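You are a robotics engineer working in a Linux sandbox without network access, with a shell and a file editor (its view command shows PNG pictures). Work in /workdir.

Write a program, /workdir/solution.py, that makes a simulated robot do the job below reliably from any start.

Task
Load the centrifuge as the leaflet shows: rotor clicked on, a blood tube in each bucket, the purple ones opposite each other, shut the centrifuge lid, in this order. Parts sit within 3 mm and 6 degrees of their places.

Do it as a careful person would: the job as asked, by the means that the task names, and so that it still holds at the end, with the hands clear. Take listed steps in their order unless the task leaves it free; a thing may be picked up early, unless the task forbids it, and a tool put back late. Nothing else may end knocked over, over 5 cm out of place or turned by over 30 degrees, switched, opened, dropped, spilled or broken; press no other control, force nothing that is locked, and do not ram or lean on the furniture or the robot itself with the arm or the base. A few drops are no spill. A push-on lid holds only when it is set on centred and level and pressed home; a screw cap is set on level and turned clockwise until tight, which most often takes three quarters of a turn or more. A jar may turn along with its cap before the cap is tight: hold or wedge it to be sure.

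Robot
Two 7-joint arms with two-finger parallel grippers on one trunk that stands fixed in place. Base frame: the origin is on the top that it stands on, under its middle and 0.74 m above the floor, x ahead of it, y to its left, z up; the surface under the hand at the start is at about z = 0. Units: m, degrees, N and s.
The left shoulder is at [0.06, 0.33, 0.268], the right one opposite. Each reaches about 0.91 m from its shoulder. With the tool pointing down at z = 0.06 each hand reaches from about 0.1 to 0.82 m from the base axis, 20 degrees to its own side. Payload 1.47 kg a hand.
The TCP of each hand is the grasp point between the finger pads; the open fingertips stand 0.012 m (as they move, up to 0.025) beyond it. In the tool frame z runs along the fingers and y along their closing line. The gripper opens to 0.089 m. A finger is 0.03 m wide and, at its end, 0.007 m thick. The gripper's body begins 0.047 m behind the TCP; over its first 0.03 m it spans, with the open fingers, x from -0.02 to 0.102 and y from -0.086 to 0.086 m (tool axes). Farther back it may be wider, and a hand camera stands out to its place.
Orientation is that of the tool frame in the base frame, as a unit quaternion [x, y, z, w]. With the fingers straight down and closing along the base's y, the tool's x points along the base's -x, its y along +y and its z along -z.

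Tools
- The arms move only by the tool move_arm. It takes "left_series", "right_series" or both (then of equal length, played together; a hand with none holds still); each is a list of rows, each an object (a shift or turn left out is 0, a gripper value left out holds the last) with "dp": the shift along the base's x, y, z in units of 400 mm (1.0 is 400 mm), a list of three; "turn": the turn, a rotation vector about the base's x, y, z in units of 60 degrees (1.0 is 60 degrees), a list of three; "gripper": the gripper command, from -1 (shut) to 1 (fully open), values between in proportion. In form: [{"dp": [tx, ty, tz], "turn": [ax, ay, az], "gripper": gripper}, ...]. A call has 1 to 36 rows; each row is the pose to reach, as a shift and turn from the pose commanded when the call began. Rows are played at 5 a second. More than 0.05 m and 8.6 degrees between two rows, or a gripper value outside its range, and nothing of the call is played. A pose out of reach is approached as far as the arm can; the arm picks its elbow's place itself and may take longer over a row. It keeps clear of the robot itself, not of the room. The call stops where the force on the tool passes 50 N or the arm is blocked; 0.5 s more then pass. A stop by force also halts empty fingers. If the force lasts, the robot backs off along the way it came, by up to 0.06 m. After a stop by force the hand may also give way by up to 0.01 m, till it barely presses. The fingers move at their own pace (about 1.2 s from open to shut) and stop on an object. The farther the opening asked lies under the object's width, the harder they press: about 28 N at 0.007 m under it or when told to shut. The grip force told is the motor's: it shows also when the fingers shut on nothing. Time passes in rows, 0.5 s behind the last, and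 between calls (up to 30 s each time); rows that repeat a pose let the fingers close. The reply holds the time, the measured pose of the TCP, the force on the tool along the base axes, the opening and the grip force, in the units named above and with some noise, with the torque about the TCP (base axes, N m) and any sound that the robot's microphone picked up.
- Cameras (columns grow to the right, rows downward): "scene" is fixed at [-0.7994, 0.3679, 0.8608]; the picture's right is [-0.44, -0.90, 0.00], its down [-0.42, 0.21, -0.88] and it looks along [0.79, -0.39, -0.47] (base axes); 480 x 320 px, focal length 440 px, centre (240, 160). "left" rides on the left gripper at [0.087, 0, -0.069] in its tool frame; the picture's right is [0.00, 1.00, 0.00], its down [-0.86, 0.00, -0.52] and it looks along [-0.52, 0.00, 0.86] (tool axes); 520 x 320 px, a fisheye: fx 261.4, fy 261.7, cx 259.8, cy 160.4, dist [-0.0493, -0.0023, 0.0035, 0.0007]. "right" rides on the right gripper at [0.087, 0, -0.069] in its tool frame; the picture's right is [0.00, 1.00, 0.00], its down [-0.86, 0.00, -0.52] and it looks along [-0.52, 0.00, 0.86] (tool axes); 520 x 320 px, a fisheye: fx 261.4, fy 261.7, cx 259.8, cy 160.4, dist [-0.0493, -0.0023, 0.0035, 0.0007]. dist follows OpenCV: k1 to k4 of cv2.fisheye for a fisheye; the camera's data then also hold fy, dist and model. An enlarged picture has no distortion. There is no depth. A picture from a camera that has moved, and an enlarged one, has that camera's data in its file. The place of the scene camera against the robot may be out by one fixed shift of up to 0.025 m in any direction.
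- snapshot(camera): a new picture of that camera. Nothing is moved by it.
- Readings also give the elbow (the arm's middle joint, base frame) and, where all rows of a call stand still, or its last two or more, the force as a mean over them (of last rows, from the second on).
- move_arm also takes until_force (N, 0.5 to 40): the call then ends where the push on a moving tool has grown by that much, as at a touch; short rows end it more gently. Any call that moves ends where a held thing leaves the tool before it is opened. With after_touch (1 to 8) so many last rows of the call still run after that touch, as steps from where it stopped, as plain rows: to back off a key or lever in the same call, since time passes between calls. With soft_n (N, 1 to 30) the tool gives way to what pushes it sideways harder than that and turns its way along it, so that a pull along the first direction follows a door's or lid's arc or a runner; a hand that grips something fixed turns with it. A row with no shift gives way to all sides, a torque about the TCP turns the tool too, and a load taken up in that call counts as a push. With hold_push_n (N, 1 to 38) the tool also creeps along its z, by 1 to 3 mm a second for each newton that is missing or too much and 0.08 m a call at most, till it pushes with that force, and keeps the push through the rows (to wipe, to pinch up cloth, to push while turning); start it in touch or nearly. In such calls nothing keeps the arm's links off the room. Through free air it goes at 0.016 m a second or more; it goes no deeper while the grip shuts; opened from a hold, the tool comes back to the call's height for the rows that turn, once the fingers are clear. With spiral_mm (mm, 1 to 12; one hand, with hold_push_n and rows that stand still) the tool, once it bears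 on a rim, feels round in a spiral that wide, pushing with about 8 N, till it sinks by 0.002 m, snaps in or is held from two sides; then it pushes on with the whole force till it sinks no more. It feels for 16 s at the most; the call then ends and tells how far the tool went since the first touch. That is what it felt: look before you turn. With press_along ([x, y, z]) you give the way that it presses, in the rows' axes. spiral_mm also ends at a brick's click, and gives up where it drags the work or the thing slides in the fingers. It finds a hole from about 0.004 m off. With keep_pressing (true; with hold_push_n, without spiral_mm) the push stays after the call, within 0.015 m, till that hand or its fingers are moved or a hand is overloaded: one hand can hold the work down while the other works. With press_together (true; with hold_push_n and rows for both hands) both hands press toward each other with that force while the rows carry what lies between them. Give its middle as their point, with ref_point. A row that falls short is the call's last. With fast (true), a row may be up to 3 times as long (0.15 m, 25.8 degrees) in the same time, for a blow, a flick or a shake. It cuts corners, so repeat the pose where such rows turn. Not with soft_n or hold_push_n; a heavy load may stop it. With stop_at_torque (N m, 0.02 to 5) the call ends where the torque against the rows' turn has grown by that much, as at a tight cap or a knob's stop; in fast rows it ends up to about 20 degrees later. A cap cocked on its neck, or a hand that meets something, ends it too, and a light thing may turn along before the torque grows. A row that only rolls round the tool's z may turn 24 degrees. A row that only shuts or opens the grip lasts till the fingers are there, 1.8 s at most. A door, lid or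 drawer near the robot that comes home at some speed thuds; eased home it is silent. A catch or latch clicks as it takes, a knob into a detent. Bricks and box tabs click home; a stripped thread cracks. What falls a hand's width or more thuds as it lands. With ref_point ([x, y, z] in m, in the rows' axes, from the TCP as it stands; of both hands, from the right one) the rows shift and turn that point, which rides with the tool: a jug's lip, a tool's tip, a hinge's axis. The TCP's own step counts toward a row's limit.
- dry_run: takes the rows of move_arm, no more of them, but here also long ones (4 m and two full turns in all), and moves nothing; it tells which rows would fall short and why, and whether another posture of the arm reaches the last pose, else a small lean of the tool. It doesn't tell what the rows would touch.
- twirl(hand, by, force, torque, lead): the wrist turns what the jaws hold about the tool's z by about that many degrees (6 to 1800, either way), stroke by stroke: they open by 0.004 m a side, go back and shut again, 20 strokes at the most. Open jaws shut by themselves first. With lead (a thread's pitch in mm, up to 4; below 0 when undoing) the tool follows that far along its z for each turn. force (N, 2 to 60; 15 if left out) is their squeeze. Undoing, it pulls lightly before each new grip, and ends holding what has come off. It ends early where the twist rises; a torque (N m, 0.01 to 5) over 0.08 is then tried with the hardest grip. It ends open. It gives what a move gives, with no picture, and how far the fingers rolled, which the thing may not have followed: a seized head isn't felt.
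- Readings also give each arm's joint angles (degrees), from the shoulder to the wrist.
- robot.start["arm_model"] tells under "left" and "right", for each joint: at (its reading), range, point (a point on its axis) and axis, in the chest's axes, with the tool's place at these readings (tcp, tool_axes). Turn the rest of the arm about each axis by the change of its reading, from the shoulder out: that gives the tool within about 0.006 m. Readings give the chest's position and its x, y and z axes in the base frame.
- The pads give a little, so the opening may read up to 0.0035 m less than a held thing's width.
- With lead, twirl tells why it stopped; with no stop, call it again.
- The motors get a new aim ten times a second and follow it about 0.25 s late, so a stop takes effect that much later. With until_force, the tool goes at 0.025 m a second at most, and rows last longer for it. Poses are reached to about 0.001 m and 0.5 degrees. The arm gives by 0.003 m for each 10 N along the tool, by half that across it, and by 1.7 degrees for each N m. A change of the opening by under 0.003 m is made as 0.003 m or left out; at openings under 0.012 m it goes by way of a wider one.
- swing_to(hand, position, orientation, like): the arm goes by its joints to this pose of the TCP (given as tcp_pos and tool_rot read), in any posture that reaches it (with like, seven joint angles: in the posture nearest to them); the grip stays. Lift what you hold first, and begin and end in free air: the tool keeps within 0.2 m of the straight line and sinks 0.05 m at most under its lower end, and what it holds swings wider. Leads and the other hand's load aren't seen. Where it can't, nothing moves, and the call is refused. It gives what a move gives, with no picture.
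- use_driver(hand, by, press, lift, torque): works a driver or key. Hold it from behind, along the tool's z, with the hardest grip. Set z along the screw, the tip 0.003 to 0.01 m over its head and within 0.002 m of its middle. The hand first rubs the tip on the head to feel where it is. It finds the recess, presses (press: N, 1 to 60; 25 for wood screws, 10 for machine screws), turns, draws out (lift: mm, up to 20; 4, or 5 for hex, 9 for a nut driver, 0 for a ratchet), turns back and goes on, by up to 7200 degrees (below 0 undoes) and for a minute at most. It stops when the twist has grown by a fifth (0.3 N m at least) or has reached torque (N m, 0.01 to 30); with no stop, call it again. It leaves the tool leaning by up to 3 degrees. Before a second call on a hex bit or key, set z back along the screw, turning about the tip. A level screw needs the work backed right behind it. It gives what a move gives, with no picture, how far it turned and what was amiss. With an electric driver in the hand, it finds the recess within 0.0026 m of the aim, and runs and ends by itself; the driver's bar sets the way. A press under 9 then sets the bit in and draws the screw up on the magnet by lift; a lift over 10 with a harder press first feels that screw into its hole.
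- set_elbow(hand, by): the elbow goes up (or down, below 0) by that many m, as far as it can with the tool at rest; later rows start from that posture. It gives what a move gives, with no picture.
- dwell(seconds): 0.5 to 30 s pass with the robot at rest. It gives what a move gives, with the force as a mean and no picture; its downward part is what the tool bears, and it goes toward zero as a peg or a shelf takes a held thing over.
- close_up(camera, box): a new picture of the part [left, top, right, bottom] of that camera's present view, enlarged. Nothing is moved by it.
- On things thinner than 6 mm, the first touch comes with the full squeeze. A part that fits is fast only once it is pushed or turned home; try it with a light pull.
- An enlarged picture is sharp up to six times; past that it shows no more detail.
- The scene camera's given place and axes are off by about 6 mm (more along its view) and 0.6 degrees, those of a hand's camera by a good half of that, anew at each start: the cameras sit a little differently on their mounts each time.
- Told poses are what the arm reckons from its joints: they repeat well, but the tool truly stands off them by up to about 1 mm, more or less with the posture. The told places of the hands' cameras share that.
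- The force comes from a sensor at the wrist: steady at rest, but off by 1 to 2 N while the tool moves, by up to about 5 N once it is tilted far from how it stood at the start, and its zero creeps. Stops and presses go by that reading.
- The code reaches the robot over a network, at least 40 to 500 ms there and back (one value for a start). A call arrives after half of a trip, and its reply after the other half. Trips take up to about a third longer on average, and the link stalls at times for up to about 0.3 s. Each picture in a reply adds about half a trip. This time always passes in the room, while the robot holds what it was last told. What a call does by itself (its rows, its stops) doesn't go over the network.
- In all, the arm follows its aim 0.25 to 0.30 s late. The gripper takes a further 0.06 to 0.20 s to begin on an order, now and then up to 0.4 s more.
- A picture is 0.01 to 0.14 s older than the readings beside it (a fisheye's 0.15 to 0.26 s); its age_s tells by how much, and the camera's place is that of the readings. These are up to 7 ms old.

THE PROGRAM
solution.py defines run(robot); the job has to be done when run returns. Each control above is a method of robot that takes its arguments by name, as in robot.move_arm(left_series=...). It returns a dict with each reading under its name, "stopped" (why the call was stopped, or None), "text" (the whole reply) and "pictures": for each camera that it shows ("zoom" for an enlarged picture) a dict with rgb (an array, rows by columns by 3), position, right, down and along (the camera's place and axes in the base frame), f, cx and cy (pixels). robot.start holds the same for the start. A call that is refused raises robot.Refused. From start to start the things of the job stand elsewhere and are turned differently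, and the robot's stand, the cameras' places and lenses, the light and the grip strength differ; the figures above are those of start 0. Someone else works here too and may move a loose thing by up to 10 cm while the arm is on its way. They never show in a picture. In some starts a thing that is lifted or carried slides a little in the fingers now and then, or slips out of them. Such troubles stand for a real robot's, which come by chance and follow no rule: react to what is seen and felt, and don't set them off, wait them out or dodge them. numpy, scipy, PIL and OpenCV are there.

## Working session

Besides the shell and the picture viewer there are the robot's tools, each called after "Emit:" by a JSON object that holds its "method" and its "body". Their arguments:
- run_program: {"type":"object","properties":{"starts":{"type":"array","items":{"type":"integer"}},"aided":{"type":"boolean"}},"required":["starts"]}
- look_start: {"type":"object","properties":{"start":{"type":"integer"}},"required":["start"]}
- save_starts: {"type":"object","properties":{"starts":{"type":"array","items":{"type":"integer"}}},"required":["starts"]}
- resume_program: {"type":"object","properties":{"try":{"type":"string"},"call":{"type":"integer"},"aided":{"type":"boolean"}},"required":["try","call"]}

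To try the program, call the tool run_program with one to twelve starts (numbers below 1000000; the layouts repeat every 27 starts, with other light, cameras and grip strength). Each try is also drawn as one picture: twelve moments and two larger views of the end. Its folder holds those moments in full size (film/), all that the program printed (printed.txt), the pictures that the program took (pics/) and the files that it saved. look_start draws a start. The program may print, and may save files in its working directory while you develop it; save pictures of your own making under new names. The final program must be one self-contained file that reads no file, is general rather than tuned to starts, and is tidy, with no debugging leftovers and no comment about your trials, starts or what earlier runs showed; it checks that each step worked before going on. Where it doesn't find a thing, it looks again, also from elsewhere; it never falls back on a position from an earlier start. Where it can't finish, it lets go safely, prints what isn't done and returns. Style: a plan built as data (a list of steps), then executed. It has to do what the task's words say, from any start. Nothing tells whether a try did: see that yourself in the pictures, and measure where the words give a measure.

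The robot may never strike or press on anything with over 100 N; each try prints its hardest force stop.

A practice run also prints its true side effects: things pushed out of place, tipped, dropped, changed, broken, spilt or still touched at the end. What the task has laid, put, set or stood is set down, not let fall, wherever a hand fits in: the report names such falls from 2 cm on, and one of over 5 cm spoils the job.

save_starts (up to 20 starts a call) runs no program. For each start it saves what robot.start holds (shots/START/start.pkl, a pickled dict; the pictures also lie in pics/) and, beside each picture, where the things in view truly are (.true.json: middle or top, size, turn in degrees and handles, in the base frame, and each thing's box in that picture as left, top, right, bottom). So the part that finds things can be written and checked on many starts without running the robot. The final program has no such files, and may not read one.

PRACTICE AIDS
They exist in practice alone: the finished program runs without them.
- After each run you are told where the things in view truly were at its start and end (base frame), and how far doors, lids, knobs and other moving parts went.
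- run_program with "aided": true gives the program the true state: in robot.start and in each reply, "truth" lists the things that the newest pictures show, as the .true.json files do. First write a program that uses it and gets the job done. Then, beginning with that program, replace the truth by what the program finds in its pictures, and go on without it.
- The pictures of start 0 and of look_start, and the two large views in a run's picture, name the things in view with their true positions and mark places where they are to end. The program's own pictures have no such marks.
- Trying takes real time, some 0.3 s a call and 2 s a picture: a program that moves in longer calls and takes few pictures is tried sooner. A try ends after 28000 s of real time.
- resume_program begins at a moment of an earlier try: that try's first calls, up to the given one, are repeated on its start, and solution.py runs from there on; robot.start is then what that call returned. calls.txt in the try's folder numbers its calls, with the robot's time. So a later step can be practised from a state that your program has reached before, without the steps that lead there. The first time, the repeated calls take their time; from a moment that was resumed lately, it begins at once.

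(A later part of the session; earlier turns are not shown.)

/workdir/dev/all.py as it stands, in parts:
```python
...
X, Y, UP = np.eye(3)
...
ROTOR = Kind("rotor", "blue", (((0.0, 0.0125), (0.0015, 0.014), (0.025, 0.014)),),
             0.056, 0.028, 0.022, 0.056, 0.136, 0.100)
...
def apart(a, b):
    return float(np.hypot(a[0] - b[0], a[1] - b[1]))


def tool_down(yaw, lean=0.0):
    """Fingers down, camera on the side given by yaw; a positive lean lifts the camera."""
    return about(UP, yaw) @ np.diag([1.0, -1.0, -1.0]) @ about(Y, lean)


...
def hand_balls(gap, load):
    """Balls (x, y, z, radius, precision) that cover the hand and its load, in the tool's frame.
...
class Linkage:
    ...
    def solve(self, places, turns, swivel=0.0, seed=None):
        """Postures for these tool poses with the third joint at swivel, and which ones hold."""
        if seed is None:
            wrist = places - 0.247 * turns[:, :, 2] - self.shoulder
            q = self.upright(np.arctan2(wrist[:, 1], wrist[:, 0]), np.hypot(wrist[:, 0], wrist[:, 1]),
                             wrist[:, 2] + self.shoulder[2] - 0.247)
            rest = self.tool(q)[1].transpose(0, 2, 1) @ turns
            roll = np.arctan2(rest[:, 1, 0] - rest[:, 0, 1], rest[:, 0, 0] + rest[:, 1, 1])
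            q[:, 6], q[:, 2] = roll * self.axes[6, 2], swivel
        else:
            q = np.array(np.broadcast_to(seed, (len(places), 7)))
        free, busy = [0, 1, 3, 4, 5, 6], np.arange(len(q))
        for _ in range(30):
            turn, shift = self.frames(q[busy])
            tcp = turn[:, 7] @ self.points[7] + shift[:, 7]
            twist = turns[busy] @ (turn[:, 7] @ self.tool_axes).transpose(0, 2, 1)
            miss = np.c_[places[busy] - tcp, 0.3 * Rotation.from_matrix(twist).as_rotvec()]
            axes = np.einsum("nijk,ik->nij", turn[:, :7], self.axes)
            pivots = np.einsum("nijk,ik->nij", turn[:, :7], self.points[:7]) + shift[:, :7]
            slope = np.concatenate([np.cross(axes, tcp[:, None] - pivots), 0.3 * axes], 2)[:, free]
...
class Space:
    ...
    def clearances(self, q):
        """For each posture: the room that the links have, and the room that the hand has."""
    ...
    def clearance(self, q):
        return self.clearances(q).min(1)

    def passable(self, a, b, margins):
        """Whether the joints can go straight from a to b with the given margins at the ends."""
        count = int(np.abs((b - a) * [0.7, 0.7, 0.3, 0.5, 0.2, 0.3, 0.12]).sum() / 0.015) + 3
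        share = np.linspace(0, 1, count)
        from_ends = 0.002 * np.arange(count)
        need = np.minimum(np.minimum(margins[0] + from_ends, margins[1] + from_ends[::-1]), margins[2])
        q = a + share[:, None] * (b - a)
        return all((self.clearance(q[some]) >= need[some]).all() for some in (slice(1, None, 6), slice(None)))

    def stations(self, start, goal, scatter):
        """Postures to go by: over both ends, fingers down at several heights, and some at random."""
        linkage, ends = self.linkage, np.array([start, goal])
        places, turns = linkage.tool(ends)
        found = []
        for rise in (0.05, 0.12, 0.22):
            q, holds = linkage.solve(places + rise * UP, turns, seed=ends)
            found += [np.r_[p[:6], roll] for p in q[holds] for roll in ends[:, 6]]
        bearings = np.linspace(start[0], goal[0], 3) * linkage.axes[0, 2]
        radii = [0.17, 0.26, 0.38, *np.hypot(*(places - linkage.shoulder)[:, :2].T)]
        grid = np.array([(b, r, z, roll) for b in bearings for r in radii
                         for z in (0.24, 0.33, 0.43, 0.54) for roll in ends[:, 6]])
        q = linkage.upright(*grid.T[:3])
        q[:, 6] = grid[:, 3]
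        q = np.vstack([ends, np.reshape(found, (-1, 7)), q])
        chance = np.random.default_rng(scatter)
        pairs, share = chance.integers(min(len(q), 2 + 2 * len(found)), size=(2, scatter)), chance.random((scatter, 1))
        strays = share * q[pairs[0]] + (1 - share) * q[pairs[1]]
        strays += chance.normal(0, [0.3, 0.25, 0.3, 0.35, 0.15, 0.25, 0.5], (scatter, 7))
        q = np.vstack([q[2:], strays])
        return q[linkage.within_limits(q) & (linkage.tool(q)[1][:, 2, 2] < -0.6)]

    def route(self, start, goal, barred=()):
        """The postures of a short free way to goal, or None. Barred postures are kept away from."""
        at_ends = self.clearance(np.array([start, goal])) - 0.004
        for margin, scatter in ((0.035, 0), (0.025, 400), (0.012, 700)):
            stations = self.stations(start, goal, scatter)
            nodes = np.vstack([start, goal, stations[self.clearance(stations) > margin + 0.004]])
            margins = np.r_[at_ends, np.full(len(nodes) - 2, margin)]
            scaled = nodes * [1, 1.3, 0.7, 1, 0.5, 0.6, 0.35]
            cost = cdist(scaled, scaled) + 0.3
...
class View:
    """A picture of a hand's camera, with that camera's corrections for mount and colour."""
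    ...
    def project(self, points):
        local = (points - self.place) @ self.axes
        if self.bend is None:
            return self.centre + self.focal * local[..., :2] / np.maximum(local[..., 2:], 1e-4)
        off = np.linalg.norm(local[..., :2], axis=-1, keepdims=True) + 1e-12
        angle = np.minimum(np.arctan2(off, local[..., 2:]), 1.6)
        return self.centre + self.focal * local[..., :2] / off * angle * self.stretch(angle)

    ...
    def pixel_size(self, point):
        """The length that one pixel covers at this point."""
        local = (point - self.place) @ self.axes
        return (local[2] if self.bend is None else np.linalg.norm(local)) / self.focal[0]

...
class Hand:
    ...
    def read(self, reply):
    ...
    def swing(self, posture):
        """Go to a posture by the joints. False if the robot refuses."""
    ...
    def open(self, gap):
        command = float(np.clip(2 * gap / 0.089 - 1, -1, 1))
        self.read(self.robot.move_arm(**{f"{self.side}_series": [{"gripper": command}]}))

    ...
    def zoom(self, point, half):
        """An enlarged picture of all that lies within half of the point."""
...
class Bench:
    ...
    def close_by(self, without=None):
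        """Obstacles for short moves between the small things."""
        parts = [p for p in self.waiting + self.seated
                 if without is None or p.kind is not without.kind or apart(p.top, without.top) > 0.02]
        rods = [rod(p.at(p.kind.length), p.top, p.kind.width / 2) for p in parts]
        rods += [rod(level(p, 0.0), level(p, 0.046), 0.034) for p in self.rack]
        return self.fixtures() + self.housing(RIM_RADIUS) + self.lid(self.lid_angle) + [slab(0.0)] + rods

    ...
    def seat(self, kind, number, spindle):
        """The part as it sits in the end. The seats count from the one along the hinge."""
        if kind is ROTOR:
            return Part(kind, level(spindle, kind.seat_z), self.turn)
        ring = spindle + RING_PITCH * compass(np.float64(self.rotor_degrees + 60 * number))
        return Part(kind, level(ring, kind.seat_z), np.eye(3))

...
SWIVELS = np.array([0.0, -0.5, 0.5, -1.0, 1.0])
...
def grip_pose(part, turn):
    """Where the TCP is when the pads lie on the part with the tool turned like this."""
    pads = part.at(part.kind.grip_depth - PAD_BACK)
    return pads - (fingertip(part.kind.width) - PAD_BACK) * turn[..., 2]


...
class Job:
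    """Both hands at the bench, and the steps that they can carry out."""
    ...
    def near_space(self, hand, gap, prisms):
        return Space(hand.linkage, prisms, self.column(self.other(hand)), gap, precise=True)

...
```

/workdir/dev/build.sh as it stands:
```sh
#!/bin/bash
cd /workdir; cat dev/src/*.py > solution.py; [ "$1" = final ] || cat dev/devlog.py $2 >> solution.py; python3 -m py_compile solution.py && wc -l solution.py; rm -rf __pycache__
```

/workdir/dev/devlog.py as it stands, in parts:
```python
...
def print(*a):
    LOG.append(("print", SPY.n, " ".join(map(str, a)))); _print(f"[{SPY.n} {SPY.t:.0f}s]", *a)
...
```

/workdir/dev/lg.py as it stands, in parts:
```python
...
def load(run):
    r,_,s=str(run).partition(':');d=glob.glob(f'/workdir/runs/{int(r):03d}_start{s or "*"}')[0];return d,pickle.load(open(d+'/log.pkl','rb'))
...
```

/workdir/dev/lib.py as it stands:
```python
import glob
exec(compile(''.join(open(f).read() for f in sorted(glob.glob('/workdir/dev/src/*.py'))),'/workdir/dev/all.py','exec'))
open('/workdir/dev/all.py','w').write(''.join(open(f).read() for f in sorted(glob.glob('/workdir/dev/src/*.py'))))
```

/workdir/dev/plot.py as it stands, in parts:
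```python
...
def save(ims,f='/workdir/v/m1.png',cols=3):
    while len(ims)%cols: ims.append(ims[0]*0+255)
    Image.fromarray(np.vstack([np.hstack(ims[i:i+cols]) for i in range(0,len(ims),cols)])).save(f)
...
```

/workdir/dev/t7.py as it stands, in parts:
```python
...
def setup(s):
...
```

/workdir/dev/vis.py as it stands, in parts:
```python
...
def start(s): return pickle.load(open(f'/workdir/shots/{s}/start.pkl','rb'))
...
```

```bash
cd /workdir; ls runs | tail -8; ls runs/012_start0 | head; ls runs/012_start0/film; cd dev; (OMP_NUM_THREADS=1 python3 mock.py 0 1 2 3 4 5 6 7 8 9 10 11 12 13 > /tmp/m1.txt 2>&1 &  OMP_NUM_THREADS=1 python3 mock.py 14 15 16 17 18 19 20 21 22 23 24 25 26 > /tmp/m2.txt 2>&1; wait); cat /tmp/m1.txt /tmp/m2.txt
```

```text
009_start0
010_start0
011_start0
012_start0
013_start31
013_start37
013_start38
013_start48
calls.txt
film
film.png
log.pkl
pics
printed.txt
solution.py
00_0s.png
01_28s.png
02_54s.png
03_76s.png
04_102s.png
05_136s.png
06_183s.png
07_227s.png
08_293s.png
09_365s.png
10_454s.png
11_532s.png
0 R12 L12 R1.8 | R5.4/18 R3.7/8 R1.8 R1.1 L3.1/-8 L2.3 | L0.8 L1.6/-8 L1.0/-8 L0.4 L1.2 L0.9/8 | lid r 0.6 0 0 swings 67 3261 cpu 11
1 L0 R12 L3.4/-18 | R6.7/-18 !!b[0.17  0.408] R4.0/18 R3.5/-8 R1.4 R1.2 | R1.9/18 R1.9/18 R1.4/8 R1.6/-8 R1.3 R3.2/18 | lid l 3.2 -40 0 swings 67 3646 cpu 15
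2 R12 L12 R1.8 | R4.5/18 R5.9/-18 R5.4/30 R2.5/18 L2.3 L3.9/-8 | L0.9 L1.6/-8 L1.0/-8 L0.4 L0.5 L2.0/-18 | lid r 0.7 0 0 swings 76 3292 cpu 12
3 R12 L12 R1.8 | L5.7 L3.9 R4.0 R1.9/18 R1.5 R2.1 | R0.5 R1.9/-18 R0.8 R0.9/-8 R0.4 R1.7/-18 | lid r 0.6 0 0 swings 75 2925 cpu 12
4 R12 L12 R1.8 | R6.1/-30 !!b[ 0.167 -0.294] R5.4/-18 R2.5 R1.1 L2.9/8 | R1.8 R0.4 R0.4 R0.3 R0.3 R0.2 | lid r 0.8 0 0 swings 66 3017 cpu 12
5 R12 L12 R1.8 | R5.1/18 R3.5/-8 R2.4 R1.2 L3.8/-18 L2.4 | L1.0 L1.7/-8 L1.0/-8 L0.4 L0.3 L0.3 | lid r 0.6 0 0 swings 65 3232 cpu 11
6 R12 L12 R1.7 | R3.9/-30 R6.4/-18 R2.3 R1.8/-8 L2.8/8 L3.1/8 | L1.7/8 L2.2/-18 L1.1/-8 L0.4 L1.5/8 L0.9/8 | lid r 0.8 0 0 swings 73 3506 cpu 15
7 R12 L12 R1.8 | R3.9/-30 R5.2/18 R3.1/-8 R1.1 L4.0/-18 L2.4 | L0.7 L1.6/-8 L1.0/-8 L0.4 L0.6 L0.4 | lid r 0.6 0 0 swings 69 3391 cpu 11
8 R12 L12 R1.8 | L5.7 L3.7/-8 L3.9/-8 L2.4 L2.0/-8 L3.1/-8 | L0.9 L1.6/-8 L1.0/-8 L0.4 L0.6 L0.3 | lid r 0.8 0 0 swings 68 3330 cpu 11
9 R12 L12 R1.8 | L6.4/-8 L3.5/-8 L5.0 R3.7/-8 R1.8/8 R2.2 | R0.5 R0.7 R0.6 R0.3 R0.3 R0.2 | lid r 0.6 0 0 swings 73 2868 cpu 11
10 R12 L0 R1.4 | R1.8/8 R1.8 R2.1 R3.3 R1.2 R3.4/-18 | R0.9 R0.5 R0.3 R0.4 R0.2 R0.2 | lid r 0.8 -20 0 swings 71 2587 cpu 8
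11 L0 R12 L3.5/-18 | L1.7/-18 L4.9/-18 R4.2/-8 R1.4 R1.2 R4.2/-30 | R2.1/18 R1.9/18 R1.3/8 R1.2 R0.8 R2.3/8 | lid l 3.0 -40 0 swings 71 3043 cpu 14
12 L0 R12 L3.1/18 | R5.8/-18 R4.2/18 R3.3/-8 R1.4 R1.3 R2.9/8 | R2.0/18 R2.0/18 R1.3/8 R0.7 R0.4 R1.6/-8 | lid l 3.1 40 0 swings 74 3589 cpu 15
13 R12 L12 R1.7 | R2.8/-18 R3.5 R2.2 R1.3 R1.1 R3.7/-18 | R0.4 R0.8 R0.3 R0.2 R0.2 R0.2 | lid r 0.8 0 0 swings 66 2681 cpu 8
14 R12 L12 R1.8 | R2.5/-18 L8.1 L3.5 L2.2/-8 L2.3 L2.2 | L0.8 L1.5/-8 L1.0/-8 L0.4 L0.7 L0.4 | lid r 0.7 0 0 swings 71 3282 cpu 11
15 R12 L12 R1.7 | R7.2/-30 L6.0/-18 L5.4/18 L3.2/-18 R2.6 R2.2 | R0.4 R0.7 R0.6 R0.2 R0.3 R0.3 | lid r 0.8 0 0 swings 73 3370 cpu 10
16 R12 L12 R1.8 | !!b[ 0.156 -0.296] L5.9 L3.7/-8 R3.4 R1.1 L2.9/-8 | L0.8 L1.6/-8 L1.1/-8 L0.4 L0.7 L0.3 | lid r 0.7 0 0 swings 71 3205 cpu 12
17 R12 L12 R1.8 | R6.9/-30 R4.8/8 R2.1 R3.0/-8 R1.5 R3.5/8 | R0.4 R0.5 R0.5 R0.2 R0.2 R0.2 | lid r 0.8 0 0 swings 67 3059 cpu 9
18 R12 L12 R1.8 | L8.1/-8 L4.7/-18 L4.9 L2.5/8 L1.4 L2.1 | L1.0 L1.8/-8 L1.0/-8 L0.4 L0.7 L0.3 | lid r 0.8 0 0 swings 72 3226 cpu 12
19 R12 L12 R1.8 | R3.2/18 R4.8/18 R3.5/8 R1.4 L4.1/-18 L2.4 | L0.9 L1.7/-8 L1.0/-8 L0.4 L0.3 L0.3 | lid r 0.6 0 0 swings 65 3407 cpu 11
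20 R12 L12 R1.8 | R2.4/-18 R4.5/-8 R4.3/-8 R1.2 L3.3/-8 L2.3 | L0.8 L1.5/-8 L1.0/-8 L0.4 L0.5 L0.4 | lid r 0.6 0 0 swings 67 3602 cpu 11
21 L12 R12 R1.0/-8 | !!b[0.125 0.267] L3.5/8 L7.0/-18 L2.7 L1.1 L1.4 | L0.4 L0.9 L0.2 L0.4 L0.4 L0.3 | lid l 1.9 0 0 swings 61 2834 cpu 8
22 R12 L0 R2.1/-8 | R2.6/-18 R2.8 R2.9/-8 R1.2 R1.2 R2.0 | R0.3 R0.3 R0.8 R0.3 R0.2 R0.9/8 | lid r 0.9 -20 0 swings 65 2199 cpu 7
23 R12 L12 R1.8 | R4.9/-30 L8.7/-18 R3.1 R1.0 R1.4/8 L3.7 | L0.8 L1.6/-8 L1.0/-8 L0.4 L1.8/-8 L0.9/-8 | lid r 0.5 0 0 swings 76 3490 cpu 11
24 R12 L12 R1.8 | R1.6/8 R2.9 R1.6 R1.1 L5.5/-18 L2.4 | L0.8 L1.6/-8 L1.0/-8 L0.4 L1.0 L0.4 | lid r 0.7 0 0 swings 72 3489 cpu 10
25 R12 L12 R1.8 | L5.8 L4.2/8 R4.8 R1.0 R1.1 R2.1 | R0.8 R0.7 R0.6 R0.3 R0.2 R0.2 | lid r 0.6 0 0 swings 76 2704 cpu 9
26 L0 R12 L3.4/18 | L5.1/-42 L5.0/-18 R4.2/-8 R1.4 R2.0/18 R3.0/-8 | R1.8/-18 R2.2/18 R1.3/8 R1.5 R0.8 R2.2/8 | lid l 3.1 -40 0 swings 75 3307 cpu 18
```

View /workdir/start0/pics/000_scene.png

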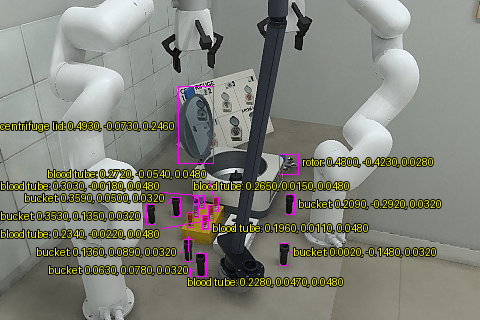

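```bash
cd /workdir/dev; python3 lg.py 12 20 75 | cut -c1-200; python3 - <<'E'
import vis
d=vis.start(0);print(d['arm_model']['left']['range'],d['arm_model']['right']['range'])
E
```

```text
20 34s l swing [365.9 -175.1 218.1] F[-0.3 0.5 0.1] g88.8 q[62 17 -0 99 -10 55 135] dq0 
21 close_up left
   cal [-2.2 1.4 -2.2] [-0.06 -0.14 -0.45] [386.4 -180.1 0.0] -44.59 0.85
   waiting ro[479 -420]0.5 bu[210 -293]1.0 bu[357 49]1.0 bu[350 131]0.9 bu[230 -72]0.4 re[272 -55]0.5 re[228 45]0.4 re[235 -23]0.3 pu[303 -18]0.6 pu[265 14]0.6
   waiting ro[476 -420]0.6 bu[206 -292]1.0 bu[357 49]1.0 bu[350 131]1.0 bu[230 -72]0.4 re[272 -55]0.5 re[228 45]0.5 re[235 -23]0.5 pu[303 -18]0.6 pu[265 14]0.6 bu[129 87]1.0 bu[302 -65]0.5 bu[324 -42]
  > search
22 38s l swing [71.9 160.5 540.4] F[0.0 0.1 0.2] g88.8 q[80 -39 2 94 2 124 131] dq6 
23 40s l swing [-226.0 310.1 702.8] F[0.3 -0.6 0.3] g88.8 q[106 -29 40 53 4 116 132] dq5 
24 42s r swing [85.1 -161.9 540.0] F[0.0 0.4 0.0] g88.8 q[80 -39 0 95 0 124 131] dq2 
25 44s r swing [300.3 -330.2 330.1] F[0.1 0.2 -0.4] g88.8 q[10 -37 -0 132 -10 97 140] dq0 
26 snapshot right
   waiting ro[478 -421]0.6 bu[209 -294]1.0 bu[357 49]1.0 bu[350 131]1.0 bu[230 -72]0.4 re[272 -55]0.5 re[228 45]0.5 re[235 -23]0.5 pu[303 -18]0.6 pu[265 14]0.6 bu[128 85]1.0 bu[302 -65]0.5 bu[324 -42]
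  > search
27 48s r swing [163.0 56.4 329.4] F[0.0 0.1 0.2] g88.8 q[77 -7 4 107 -10 91 137] dq4 
28 snapshot right
   waiting ro[478 -421]0.6 bu[209 -294]1.0 bu[357 50]1.0 bu[351 135]1.0 re[272 -54]0.7 re[227 46]0.6 re[234 -22]0.6 pu[300 -18]0.6 pu[263 14]0.6 bu[136 88]1.0 bu[302 -65]0.2 re[197 8]0.5 bu[6 -150]1.2
   chosen rotor [478 -421] right 0.7 lean 0
29 50s r move_ [163.8 56.0 329.7] F[0.0 0.0 0.3] g54.0 1r  
30 52s r swing [380.7 -126.8 329.9] F[0.0 0.0 0.1] g54.0 q[30 -19 1 120 1 80 136] dq2 
31 54s r swing [478.0 -421.9 135.0] F[0.1 -0.2 -0.1] g54.0 q[-7 -0 -5 134 -0 46 138] dq5 
32 close_up right
   fit rotor 2 [480.5 -423.4 56.0] d [-0.4 1.6 0.0] tilt 0.0 share 0.70
   fit rotor 3 [480.4 -423.5 56.0] d [-0.1 -0.1 0.0] tilt 0.0 share 0.76
33 55s r move_ [480.4 -424.1 135.3] F[0.1 0.3 0.0] g54.0 1r [2 -2 -0] 
34 59s r move_ [480.4 -423.3 57.7] F[0.2 0.1 0.3] g54.0 16r [0 0 -77]until_force=6 
35 61s r move_ [480.3 -423.5 57.6] F[0.2 0.0 0.1] g27.7 1r  
36 63s r move_ [480.0 -423.6 167.1] F[0.1 0.3 -1.3] g27.7 7r [0 0 110] 
37 65s r swing [437.7 -289.7 330.7] F[-0.2 0.0 -1.2] g27.7 q[4 -20 1 120 0 80 146] dq2 
38 66s r swing [385.0 -180.4 219.2] F[0.2 0.1 -1.2] g27.7 q[25 -21 0 139 -1 62 147] dq0 
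39 close_up right
   fit rotor 2 [384.9 -181.0 217.5] d [-0.5 0.3 -0.6] tilt 0.0 share 0.48
40 68s r move_ [385.3 -181.2 168.9] F[-0.2 0.0 -1.2] g27.7 3r [-0 0 -50] 
41 71s r move_ [385.7 -180.6 139.0] F[-0.7 0.6 1.0] g27.7 10r [0 0 -37]until_force=4 STOP stopped in row 10  
42 76s r move_ [386.1 -178.9 133.7] F[-10.9 -2.6 26.0] g27.7 23r [0 0 -18]until_force=30 heard: snap
43 77s r move_ [386.0 -178.9 133.7] F[9.8 4.8 -17.8] g27.7 1r [0 2 21] 
44 78s r move_ [386.0 -178.9 133.7] F[9.7 4.8 -18.3] g27.7 1r [-0 0 -1]until_force=5 
45 79s r move_ [386.1 -178.9 133.7] F[2.0 0.8 -2.7] g27.7 1r [0 0 -7] 
46 81s r move_ [386.1 -178.8 133.6] F[0.3 0.1 0.2] g47.6 1r  
47 82s r move_ [386.5 -179.4 215.0] F[-0.1 0.1 -0.1] g47.6 4r [0 0 81] 
48 close_up right
   fit rotor 4 [385.5 -180.6 136.5] d [-0.1 0.3 0.5] tilt 0.0 share 0.74
   chosen bucket [209 -294] left 3.2 lean 0
49 85s l move_ [-226.0 309.6 702.5] F[0.3 -0.4 0.4] g52.9 1r  
50 87s r swing [164.0 -91.2 540.6] F[0.2 0.3 0.1] g47.6 q[62 -26 3 87 1 119 145] dq5 
51 90s r swing [-114.5 -290.3 688.5] F[-0.3 -0.3 0.4] g47.6 q[104 -37 24 58 4 127 143] dq6 
52 92s l swing [99.9 164.8 539.8] F[-0.3 0.0 0.3] g52.9 q[71 -39 2 95 2 125 129] dq6 
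53 95s l swing [167.8 -121.1 416.0] F[0.1 0.2 0.4] g52.9 q[75 -0 2 86 0 94 44] dq2 
54 97s l swing [208.5 -293.7 134.9] F[-0.1 0.2 0.4] g52.9 q[75 39 2 78 -2 64 -42] dq2 
55 close_up left
   fit bucket 2 [209.6 -291.8 64.0] d [4.7 1.4 0.0] tilt 0.0 share 0.68
56 99s l move_ [209.3 -291.6 135.0] F[0.0 0.0 0.4] g52.9 1r [1 2 -0] 
57 102s l move_ [209.6 -291.8 71.4] F[-0.1 0.2 0.5] g52.9 13r [0 0 -63]until_force=6 
58 104s l move_ [209.6 -291.7 71.4] F[-0.1 0.3 0.6] g26.3 1r  
59 106s l move_ [209.9 -291.8 181.7] F[-0.1 0.1 0.3] g26.0 7r [0 0 110] 
60 108s l swing [246.2 -282.1 330.4] F[0.0 -0.7 0.3] g26.0 q[74 44 -1 37 1 100 -12] dq2 
61 110s l swing [419.7 -213.8 234.1] F[-0.1 0.1 0.2] g26.0 q[71 42 -26 60 17 82 -11] dq3 
62 close_up left
   fit bucket 2 [420.5 -213.7 227.2] d [-0.2 -0.1 0.5] tilt 0.0 share 0.63
63 113s l move_ [420.8 -213.1 183.3] F[-0.3 0.3 0.3] g26.0 3r [0 0 -51] 
64 115s l move_ [420.6 -213.3 169.1] F[-0.5 -0.7 1.3] g26.0 16r [0 0 -63]until_force=4 STOP stopped in row 6 ( 
65 127s l move_ [418.5 -213.5 127.6] F[-0.6 -0.8 1.3] g26.0 2r [0 0 0]hold_push_n=8 spiral_mm=6 press_along=[0, 0, -1] STOP stopped in row 2 (left hand): it sank and bears again, or is held from two s
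66 129s l move_ [418.7 -213.4 127.6] F[-0.1 0.2 0.5] g38.1 1r  
67 130s l move_ [418.7 -213.3 214.5] F[-0.1 0.2 0.1] g38.1 4r [0 0 87] 
68 close_up left
   fit bucket 3 [420.5 -213.6 117.3] d [-0.3 -0.0 -0.7] tilt 0.0 share 0.72
   chosen bucket [136 88] right 2.8 lean 0
69 134s r move_ [-114.1 -291.8 688.7] F[-0.5 0.0 0.3] g52.4 1r  
70 136s l swing [146.2 -113.0 448.1] F[0.2 0.1 0.6] g38.1 q[85 -0 -10 81 7 100 -9] dq1 
71 138s l swing [24.7 163.9 540.2] F[0.0 0.2 0.0] g38.1 q[98 -39 2 95 1 124 -12] dq4 
72 140s l swing [-249.9 418.4 501.4] F[0.9 -0.3 0.4] g38.1 q[131 -37 49 91 1 108 -11] dq2 
73 142s r swing [51.4 -70.6 540.3] F[-0.3 -0.1 0.4] g52.4 q[87 -26 3 87 1 119 141] dq5 
74 145s r swing [136.0 87.5 135.6] F[0.2 0.1 0.1] g52.4 q[80 -1 -0 135 0 46 94] dq0 
75 close_up right
   fit bucket 2 [135.8 88.1 64.0] d [-1.5 0.2 0.0] tilt 0.0 share 0.81
[[-175.0, 175.0], [-116.0, 118.0], [-175.0, 175.0], [-3.0, 181.0], [-175.0, 175.0], [-95.0, 178.0], [-175.0, 175.0]] [[-175.0, 175.0], [-116.0, 118.0], [-175.0, 175.0], [-3.0, 181.0], [-175.0, 175.0], [-95.0, 178.0], [-175.0, 175.0]]
```

```bash
cd /workdir/dev; cp -r src /workdir/dev/src_bak_013; python3 - <<'E'
import re
p='src/2_arm.py';s=open(p).read()
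a=s.index('    def passable(self');b=s.index('    def stations(self')
s=s[:a]+'''    def passable(self, a, b, margins):
        """Whether the joints can go straight from a to b, with margins at a, at b and in between."""
        count = int(np.abs((b - a) * [0.7, 0.7, 0.3, 0.5, 0.2, 0.3, 0.12]).sum() / 0.015) + 3
        growth = np.outer(np.arange(count), [0.0003, 0.002])
        need = np.minimum(np.minimum(margins[0] + growth, margins[1] + growth[::-1]), margins[2])
        q = np.linspace(a, b, count)
        return all((self.clearances(q[some]) >= need[some]).all() for some in (slice(1, None, 6), slice(None)))

'''+s[b:]
a=s.index('    def route(self')
s=s[:a]+'''    def route(self, start, goal, trail, barred):
        """The postures of a short free way to goal, or None. It may use the trail that led to start."""
        weights = np.array([1, 1.3, 0.7, 1, 0.5, 0.6, 0.35])
        for margin, scatter in ((0.035, 0), (0.025, 400), (0.012, 700)):
            stations = self.stations(start, goal, scatter)
            nodes = np.vstack([start, goal, stations[self.clearance(stations) > margin + 0.004],
                               trail[self.clearance(trail) > (0.012 if scatter else margin)]])
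            margins = np.minimum(self.clearances(nodes) - 0.004, margin)
            cost = cdist(nodes * weights, nodes * weights) + 0.3
            came, queue, checks = {0: None}, [], 0
            for j in range(1, len(nodes)):
                heapq.heappush(queue, (cost[0, j] + (j != 1) * cost[j, 1], cost[0, j], 0, j))
            while queue and checks < 500 and 1 not in came:
                _, so_far, i, j = heapq.heappop(queue)
                if j in came:
                    continue
                checks += 1
                line = np.linspace(nodes[i], nodes[j], 25)
                if any(np.linalg.norm((line - b) * weights, axis=1).min() < 0.1 for b in barred):
                    continue
                if self.passable(nodes[i], nodes[j], (margins[i], margins[j], margin)):
                    came[j] = i
                    for k in set(range(1, len(nodes))) - set(came):
                        total = so_far + cost[j, k]
                        heapq.heappush(queue, (total + 1.5 * (k != 1) * cost[k, 1], total, j, k))
            if 1 in came:
                way = [1]
                while came[way[-1]]:
                    way.append(came[way[-1]])
                return nodes[way[::-1]]
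        return None


'''
s=s.replace('''            q[:, 6], q[:, 2] = roll * self.axes[6, 2], swivel
''','''            q[:, 6], q[:, 2] = roll * self.axes[6, 2], swivel
            backhand = np.abs(q[:, 2]) > np.pi / 2
            q[backhand, :2] = q[backhand, :2] * [1, -1] + [np.pi, 0]
''')
open(p,'w').write(s)
E
cat > t14.py <<'E'
from t7 import *
import itertools
HARD={1:(0.17,0.408),4:(0.167,-0.294),16:(0.156,-0.296),21:(0.125,0.267)}
for s,xy in HARD.items():
    job,B=setup(s);B.seated.append(B.seat(ROTOR,0,B.spindle))
    part=min(B.waiting,key=lambda p:apart(p.top,xy));B.waiting=[p for p in B.waiting if p is part or p.kind is RED]
    prisms=B.close_by(part)
    print(s,part.top.round(3))
    for h in job.hands:
        sp=job.near_space(h,0.045,prisms)
        for lean in (-42,-36,-30,-18,-8,0,8,18,30,42,55,65,75):
            T=np.array([(y,w) for y in np.arange(0,360,7.5) for w in (0,.5,-.5,1,-1,1.5,-1.5,2,-2,2.4,-2.4,2.9,-2.9)])
            turns=np.array([tool_down(y,lean) for y,w in T]);at=grip_pose(part,turns)
            q,ok=h.linkage.solve(at,turns,T[:,1])
            if not ok.any(): continue
            c=sp.clearances(q[ok]);m=c.min(1);i=m.argmax()
            if m[i]>0.0: print('  ',h.side,lean,'n',(m>0.012).sum(),'best',c[i].round(3),T[ok][i],np.degrees(q[ok][i]).round())
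E
OMP_NUM_THREADS=1 python3 t14.py
```

```text
1 [0.17  0.408 0.064]
   left -42 n 16 best [0.035 0.056] [105.   -2.9] [  94.   17. -166.  168.   26.   69.   13.]
   left -36 n 14 best [0.031 0.039] [105.    2.9] [122.  26. 166. 172.  16.  64.  25.]
   left -30 n 3 best [0.018 0.023] [105.    2.9] [124.  35. 166. 177.  12.  62.  32.]
   left 55 n 0 best [0.01  0.014] [292.5   2. ] [ 162.    5.  115.  162.   22.   71. -166.]
4 [ 0.167 -0.294  0.064]
   left 65 n 0 best [0.029 0.003] [285.    0.5] [  53.   34.   29.  122. -166.   39.  156.]
   right 55 n 0 best [0.005 0.01 ] [285.   1.] [ 22. -12.  57. 168. -16.  69. 162.]
   right 65 n 0 best [0.008 0.017] [285.  -1.] [140.  13. -57. 161. -15.  73. 165.]
   right 75 n 0 best [0.008 0.001] [277.5   1. ] [  10.   42.   57.  148.  -41.  102. -158.]
16 [ 0.156 -0.296  0.064]
   left -42 n 0 best [0.049 0.004] [82.5  0.5] [ 49.  37.  29. 124. -13. -15. 163.]
   left -36 n 10 best [0.051 0.015] [75.  -2.9] [-110.  -31. -166.  113.   65.    8.   93.]
   left -30 n 23 best [0.052 0.019] [337.5   0.5] [61. 68. 29. 42. -2. 91. 55.]
   left -18 n 24 best [0.036 0.02 ] [345.   -0.5] [ 92.  54. -29.  67.  39.  77.  44.]
   left -8 n 0 best [0.009 0.006] [0.  0.5] [ 58.  47.  29.  81. -15.  58.  87.]
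   left 42 n 0 best [0.034 0.01 ] [172.5  -2.9] [-119.  -65. -166.   49.   24.   88. -123.]
   left 55 n 0 best [0.039 0.001] [277.5  -0.5] [103.  43. -29. 127. -17. -45.  27.]
   left 65 n 0 best [0.004 0.004] [277.5  -1. ] [126.  70. -57. 125. -12. -64.  58.]
   right -42 n 38 best [0.017 0.023] [337.5  -2.9] [ 161.   16. -166.  167.   15.   71.    5.]
   right -36 n 34 best [0.016 0.027] [337.5   0.5] [-30. -27.  29. 171.  22.  72.   0.]
   right -30 n 35 best [0.016 0.031] [337.5  -1.5] [  59. -106.  -86.  169.  -58.  115.   81.]
   right 30 n 0 best [0.005 0.046] [135.   -1.5] [  38. -101.  -86.  174.  -57.  106.  -96.]
   right 42 n 23 best [0.015 0.017] [165.    2.4] [-143.   19.  138.  166.   -2.   69. -162.]
   right 55 n 7 best [0.016 0.023] [150.   -1.5] [ 83. 112. -86. 148.  54. 145. 113.]
   right 65 n 12 best [0.015 0.032] [142.5  -2.4] [ 114.  -15. -138.  154.    8.   78. -167.]
   right 75 n 19 best [0.016 0.031] [142.5  -2. ] [  75.  -72. -115.  145.  -29.   95. -122.]
21 [0.125 0.267 0.064]
   left -42 n 0 best [0.003 0.009] [262.5   2.9] [-89.  21. 166. 170. -18.  72.  -6.]
   left -36 n 0 best [0.002 0.008] [262.5  -0.5] [100. -33. -29. 174. -26.  74.  -1.]
   left -30 n 0 best [0.002 0.006] [262.5   2.4] [-73.  50. 138. 177. -37.  82.   6.]
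   left 42 n 0 best [0.002 0.009] [82.5 -2.4] [-138.   26. -138.  171.    3.   69.  156.]
   left 55 n 0 best [0.004 0.013] [82.5  1.5] [ -15.   60.   86.  156.  -47.  106. -144.]
   left 65 n 0 best [0.005 0.017] [82.5 -1. ] [145.  20. -57. 155.   0.  78. 161.]
   left 75 n 0 best [0.007 0.001] [90.  1.] [  13.   46.   57.  143.  -33.  101. -152.]
   right -42 n 0 best [0.058 0.006] [262.5  -2.9] [-115.  -29. -166.  112. -141.    3.  -47.]
   right -36 n 0 best [0.052 0.005] [262.5   2.9] [ -89.  -27.  166.  128.  -35.  -13. -145.]
   right -30 n 0 best [0.046 0.003] [262.5   0. ] [  82.   25.    0.  126.  -14.   -1. -167.]
   right 55 n 0 best [0.021 0.007] [82.5 -1. ] [130.  57. -57. 132. -24. -54.  56.]
   right 65 n 0 best [0.014 0.006] [75.  -2.9] [-107.  -27. -166.  128. -162.   41.  165.]
   right 75 n 0 best [0.006 0.001] [90.   2.9] [-88. -56. 166. 128.  -9. -79.  11.]
```

```bash
cd /workdir/dev; cat > e5.py <<'E'

def _run(robot):
    job = Job(robot); L, R = job.hands
    def to(h, p, r):
        q, ok = h.linkage.solve(np.tile(p, (5, 1)), np.tile(r, (5, 1, 1)), SWIVELS)
        for i in np.flatnonzero(ok):
            if h.swing(q[i]): return
        print("no", h.side, ok)
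    to(L, np.array([0.36, 0.25, 0.55]), tool_down(0))
    to(R, np.array([0.36, -0.15, 0.45]), tool_down(-90))
    to(L, np.array([0.36, 0.05, 0.53]), tool_down(90, -55))
    for g in (0.089, 0.053, 0.04, 0.026):
        R.open(g); robot.dwell(seconds=0.5); L.zoom(R.place + 0.08 * UP, 0.12)
    R.open(0.04)
    to(R, np.array([0.36, -0.15, 0.45]), tool_down(0))
    robot.dwell(seconds=0.5); L.zoom(R.place + 0.08 * UP, 0.14)
E
./build.sh dev dev/e5.py
```

```text
1626 solution.py
```

Emit:
{"method": "run_program", "body": {"starts": [0], "aided": true}}

```text
start 0: the program ran to its end; ended at 30 s after 19 calls; force stops 0; side effects: none; picture: runs/015_start0/film.png
truly, at the start (base frame, m): bucket middle [0.063, 0.078, 0.032], turned 139.0 degrees; bucket middle [0.136, 0.089, 0.032], turned -120.0 degrees; bucket middle [0.209, -0.292, 0.032], turned -17.0 degrees; bucket middle [0.002, -0.148, 0.032], turned -55.0 degrees; bucket middle [0.353, 0.135, 0.032], turned -111.0 degrees; bucket middle [0.359, 0.05, 0.032], turned -50.0 degrees; blood tube middle [0.265, 0.015, 0.048], turned -101.0 degrees; blood tube middle [0.196, 0.011, 0.048], turned -76.0 degrees; blood tube middle [0.272, -0.054, 0.048], turned -51.0 degrees; blood tube middle [0.303, -0.018, 0.048], turned -26.0 degrees; blood tube middle [0.234, -0.022, 0.048], turned -1.0 degrees; blood tube middle [0.228, 0.047, 0.048], turned 24.0 degrees; rotor middle [0.48, -0.423, 0.028], turned -73.0 degrees; centrifuge lid middle [0.493, -0.073, 0.246], turned to 100.0 degrees (shut 0.0, open 100.0)
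truly, at the end (base frame, m): bucket middle [0.063, 0.078, 0.032], turned 139.0 degrees; bucket middle [0.136, 0.089, 0.032], turned -120.0 degrees; bucket middle [0.209, -0.292, 0.032], turned -17.0 degrees; bucket middle [0.002, -0.148, 0.032], turned -55.0 degrees; bucket middle [0.353, 0.135, 0.032], turned -111.0 degrees; bucket middle [0.359, 0.05, 0.032], turned -50.0 degrees; blood tube middle [0.265, 0.015, 0.048], turned -101.0 degrees; blood tube middle [0.196, 0.011, 0.048], turned -76.0 degrees; blood tube middle [0.272, -0.054, 0.048], turned -51.0 degrees; blood tube middle [0.303, -0.018, 0.048], turned -26.0 degrees; blood tube middle [0.234, -0.022, 0.048], turned -1.0 degrees; blood tube middle [0.228, 0.047, 0.048], turned 24.0 degrees; rotor middle [0.48, -0.423, 0.028], turned -73.0 degrees; centrifuge lid middle [0.493, -0.073, 0.246], turned to 100.0 degrees (shut 0.0, open 100.0); centrifuge middle [0.378, -0.187, 0.067], turned -45.0 degrees
truly, parts that move: centrifuge lid turns from 0 (shut) to 100 (open) degrees: 100 at the start, 100 to 100 on the way, 100 at the end
[19 30s] real 61s cpu 1s
```

```bash
cd /workdir/dev; cat pics.py; cat fv.py | head -40; cat > t15.py <<'E'
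from lib import *
import lg
from pics import run_pics
from PIL import Image
import fv
d,L=lg.load(15)
calls=[e for e in L if e[0]=='call']
import glob,json
ims=[]
for e in calls:
    if e[2]!='close_up': continue
    n=e[1];r=e[4] if 'right_tcp_pos' in e[4] else [c for c in calls if c[1]<n and 'right_tcp_pos' in c[4]][-1][4]
    f=sorted(glob.glob(d+'/pics/*zoom*.png'))[len(ims)]
    pic=dict(e[5]['zoom']);pic['rgb']=np.array(Image.open(f).convert('RGB'));v=View(pic)
    P=np.array(r['right_tcp_pos']);T=Rotation.from_quat(r['right_tool_rot']).as_matrix();g=r['right_finger_gap']
    im=pic['rgb'].copy()
    for b in hand_balls(g,None):
        c=P+T@b[:3];u=v.project(c);cv2.circle(im,tuple(np.round(u).astype(int)),int(b[3]/v.pixel_size(c)),(255,0,0),1,cv2.LINE_AA)
    ax=1 if len(ims)<4 else 0
    for y in np.arange(-0.1,0.101,0.02):
        for z in np.arange(-0.18,0.03,0.02):
            p=np.array([0,0,z]);p[ax]=y;u=v.project(P+T@p);cv2.circle(im,tuple(np.round(u).astype(int)),2 if abs(y)<1e-6 or abs(z)<1e-6 else 1,(0,200,0),-1)
    print(im.shape,g);ims.append(im)
Image.fromarray(np.hstack(ims[:2])).save('../v/m1.png');Image.fromarray(np.hstack(ims[2:])).save('../v/m2.png')
E
python3 t15.py
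```

```text
import json,glob,numpy as np,os
from PIL import Image
def pic(f):
    j=json.load(open(f[:-4]+'.json'))
    p={k:(np.array(v) if isinstance(v,list) else v) for k,v in j.items()}
    p['rgb']=np.array(Image.open(f).convert('RGB'));return p
def run_pics(run):
    """call number -> picture"""
    from lg import load
    d,L=load(run);files=sorted(f for f in glob.glob(d+'/pics/*.png') if not os.path.basename(f).startswith('000'))
    out={};k=0
    for e in L:
        if e[0]=='call' and e[2] in('close_up','snapshot'):
            meta=list(e[5].values())[0]
            while k<len(files):
                j=json.load(open(files[k][:-4]+'.json'));k+=1
                pos=j.get('position') or j.get('camera',{}).get('position')
                if np.allclose(pos,meta['position'],atol=2e-4) and abs(j['f']-meta['f'])<0.5:
                    out[e[1]]=dict(meta,rgb=np.array(Image.open(files[k-1]).convert('RGB')),side=e[3]['camera']);break
    return out
"""overlay logged fits on their pictures: fv.py RUN call call ..."""
import sys
from lib import *
from pics import *
from lg import load
KINDS={k.name:k for k in STOCK}
def part(d): return Part(KINDS[d['kind']],d['top'],d['axes'],d['score'])
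def views(run):
    d,L=load(run);P=run_pics(run);cal={};out={};last=None
    for e in L:
        if e[0]=='call' and e[1] in P: last=P[e[1]]['side']
        if e[0]=='fit_centrifuge': cal[last]=dict(fix=e[2][0])
        if e[0]=='fit_part': cal[last]['white']=e[2]['white']
    for n,p in P.items():
        c=cal.get(p['side'],{});out[n]=View(p,c.get('fix',np.zeros(6)),c.get('white',np.ones(3)))
    return L,out
def draw(v,parts,txt='',size=400,gamma=0.7):
    im=(255*(v.picture['rgb']/255.)**gamma).astype(np.uint8).copy()
    for p,col in parts:
        P=[outline_marks(v,p)[0]]+([ring_marks(v,p)[0]] if p.kind is ROTOR else [])
        for u in v.project(np.vstack(P)): cv2.circle(im,(int((u[0]-.5)*16),int((u[1]-.5)*16)),14,col,-1,cv2.LINE_AA,4)
    im=cv2.resize(im,(size,int(size*im.shape[0]/im.shape[1])),interpolation=cv2.INTER_AREA)
    im=np.pad(im,((0,size-im.shape[0]),(0,0),(0,0)))
    cv2.putText(im,txt,(4,16),0,0.5,(255,255,0));return im
def sheet(ims,cols=5,f='/workdir/v/m1.png'):
    cols=min(cols,len(ims))
    while len(ims)%cols: ims.append(ims[0]*0)
    Image.fromarray(np.vstack([np.hstack(ims[i:i+cols]) for i in range(0,len(ims),cols)])).save(f)
if __name__=='__main__':
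    L,V=views(sys.argv[1]);ims=[]
    for n in map(int,sys.argv[2:]):
        n=max(k for k in V if k<=n)
        F=[e[2] for e in L if e[0]=='fit_part' and e[1]==n]
        ims.append(draw(V[n],[(part(f['seen']),(0,255,0)) for f in F],f"{n} "+' '.join(f"{f['share']:.2f}" for f in F)))
    sheet(ims)
(520, 520, 3) 0.0888
(520, 520, 3) 0.0529
(520, 520, 3) 0.04
(520, 520, 3) 0.026
(520, 520, 3) 0.04
```

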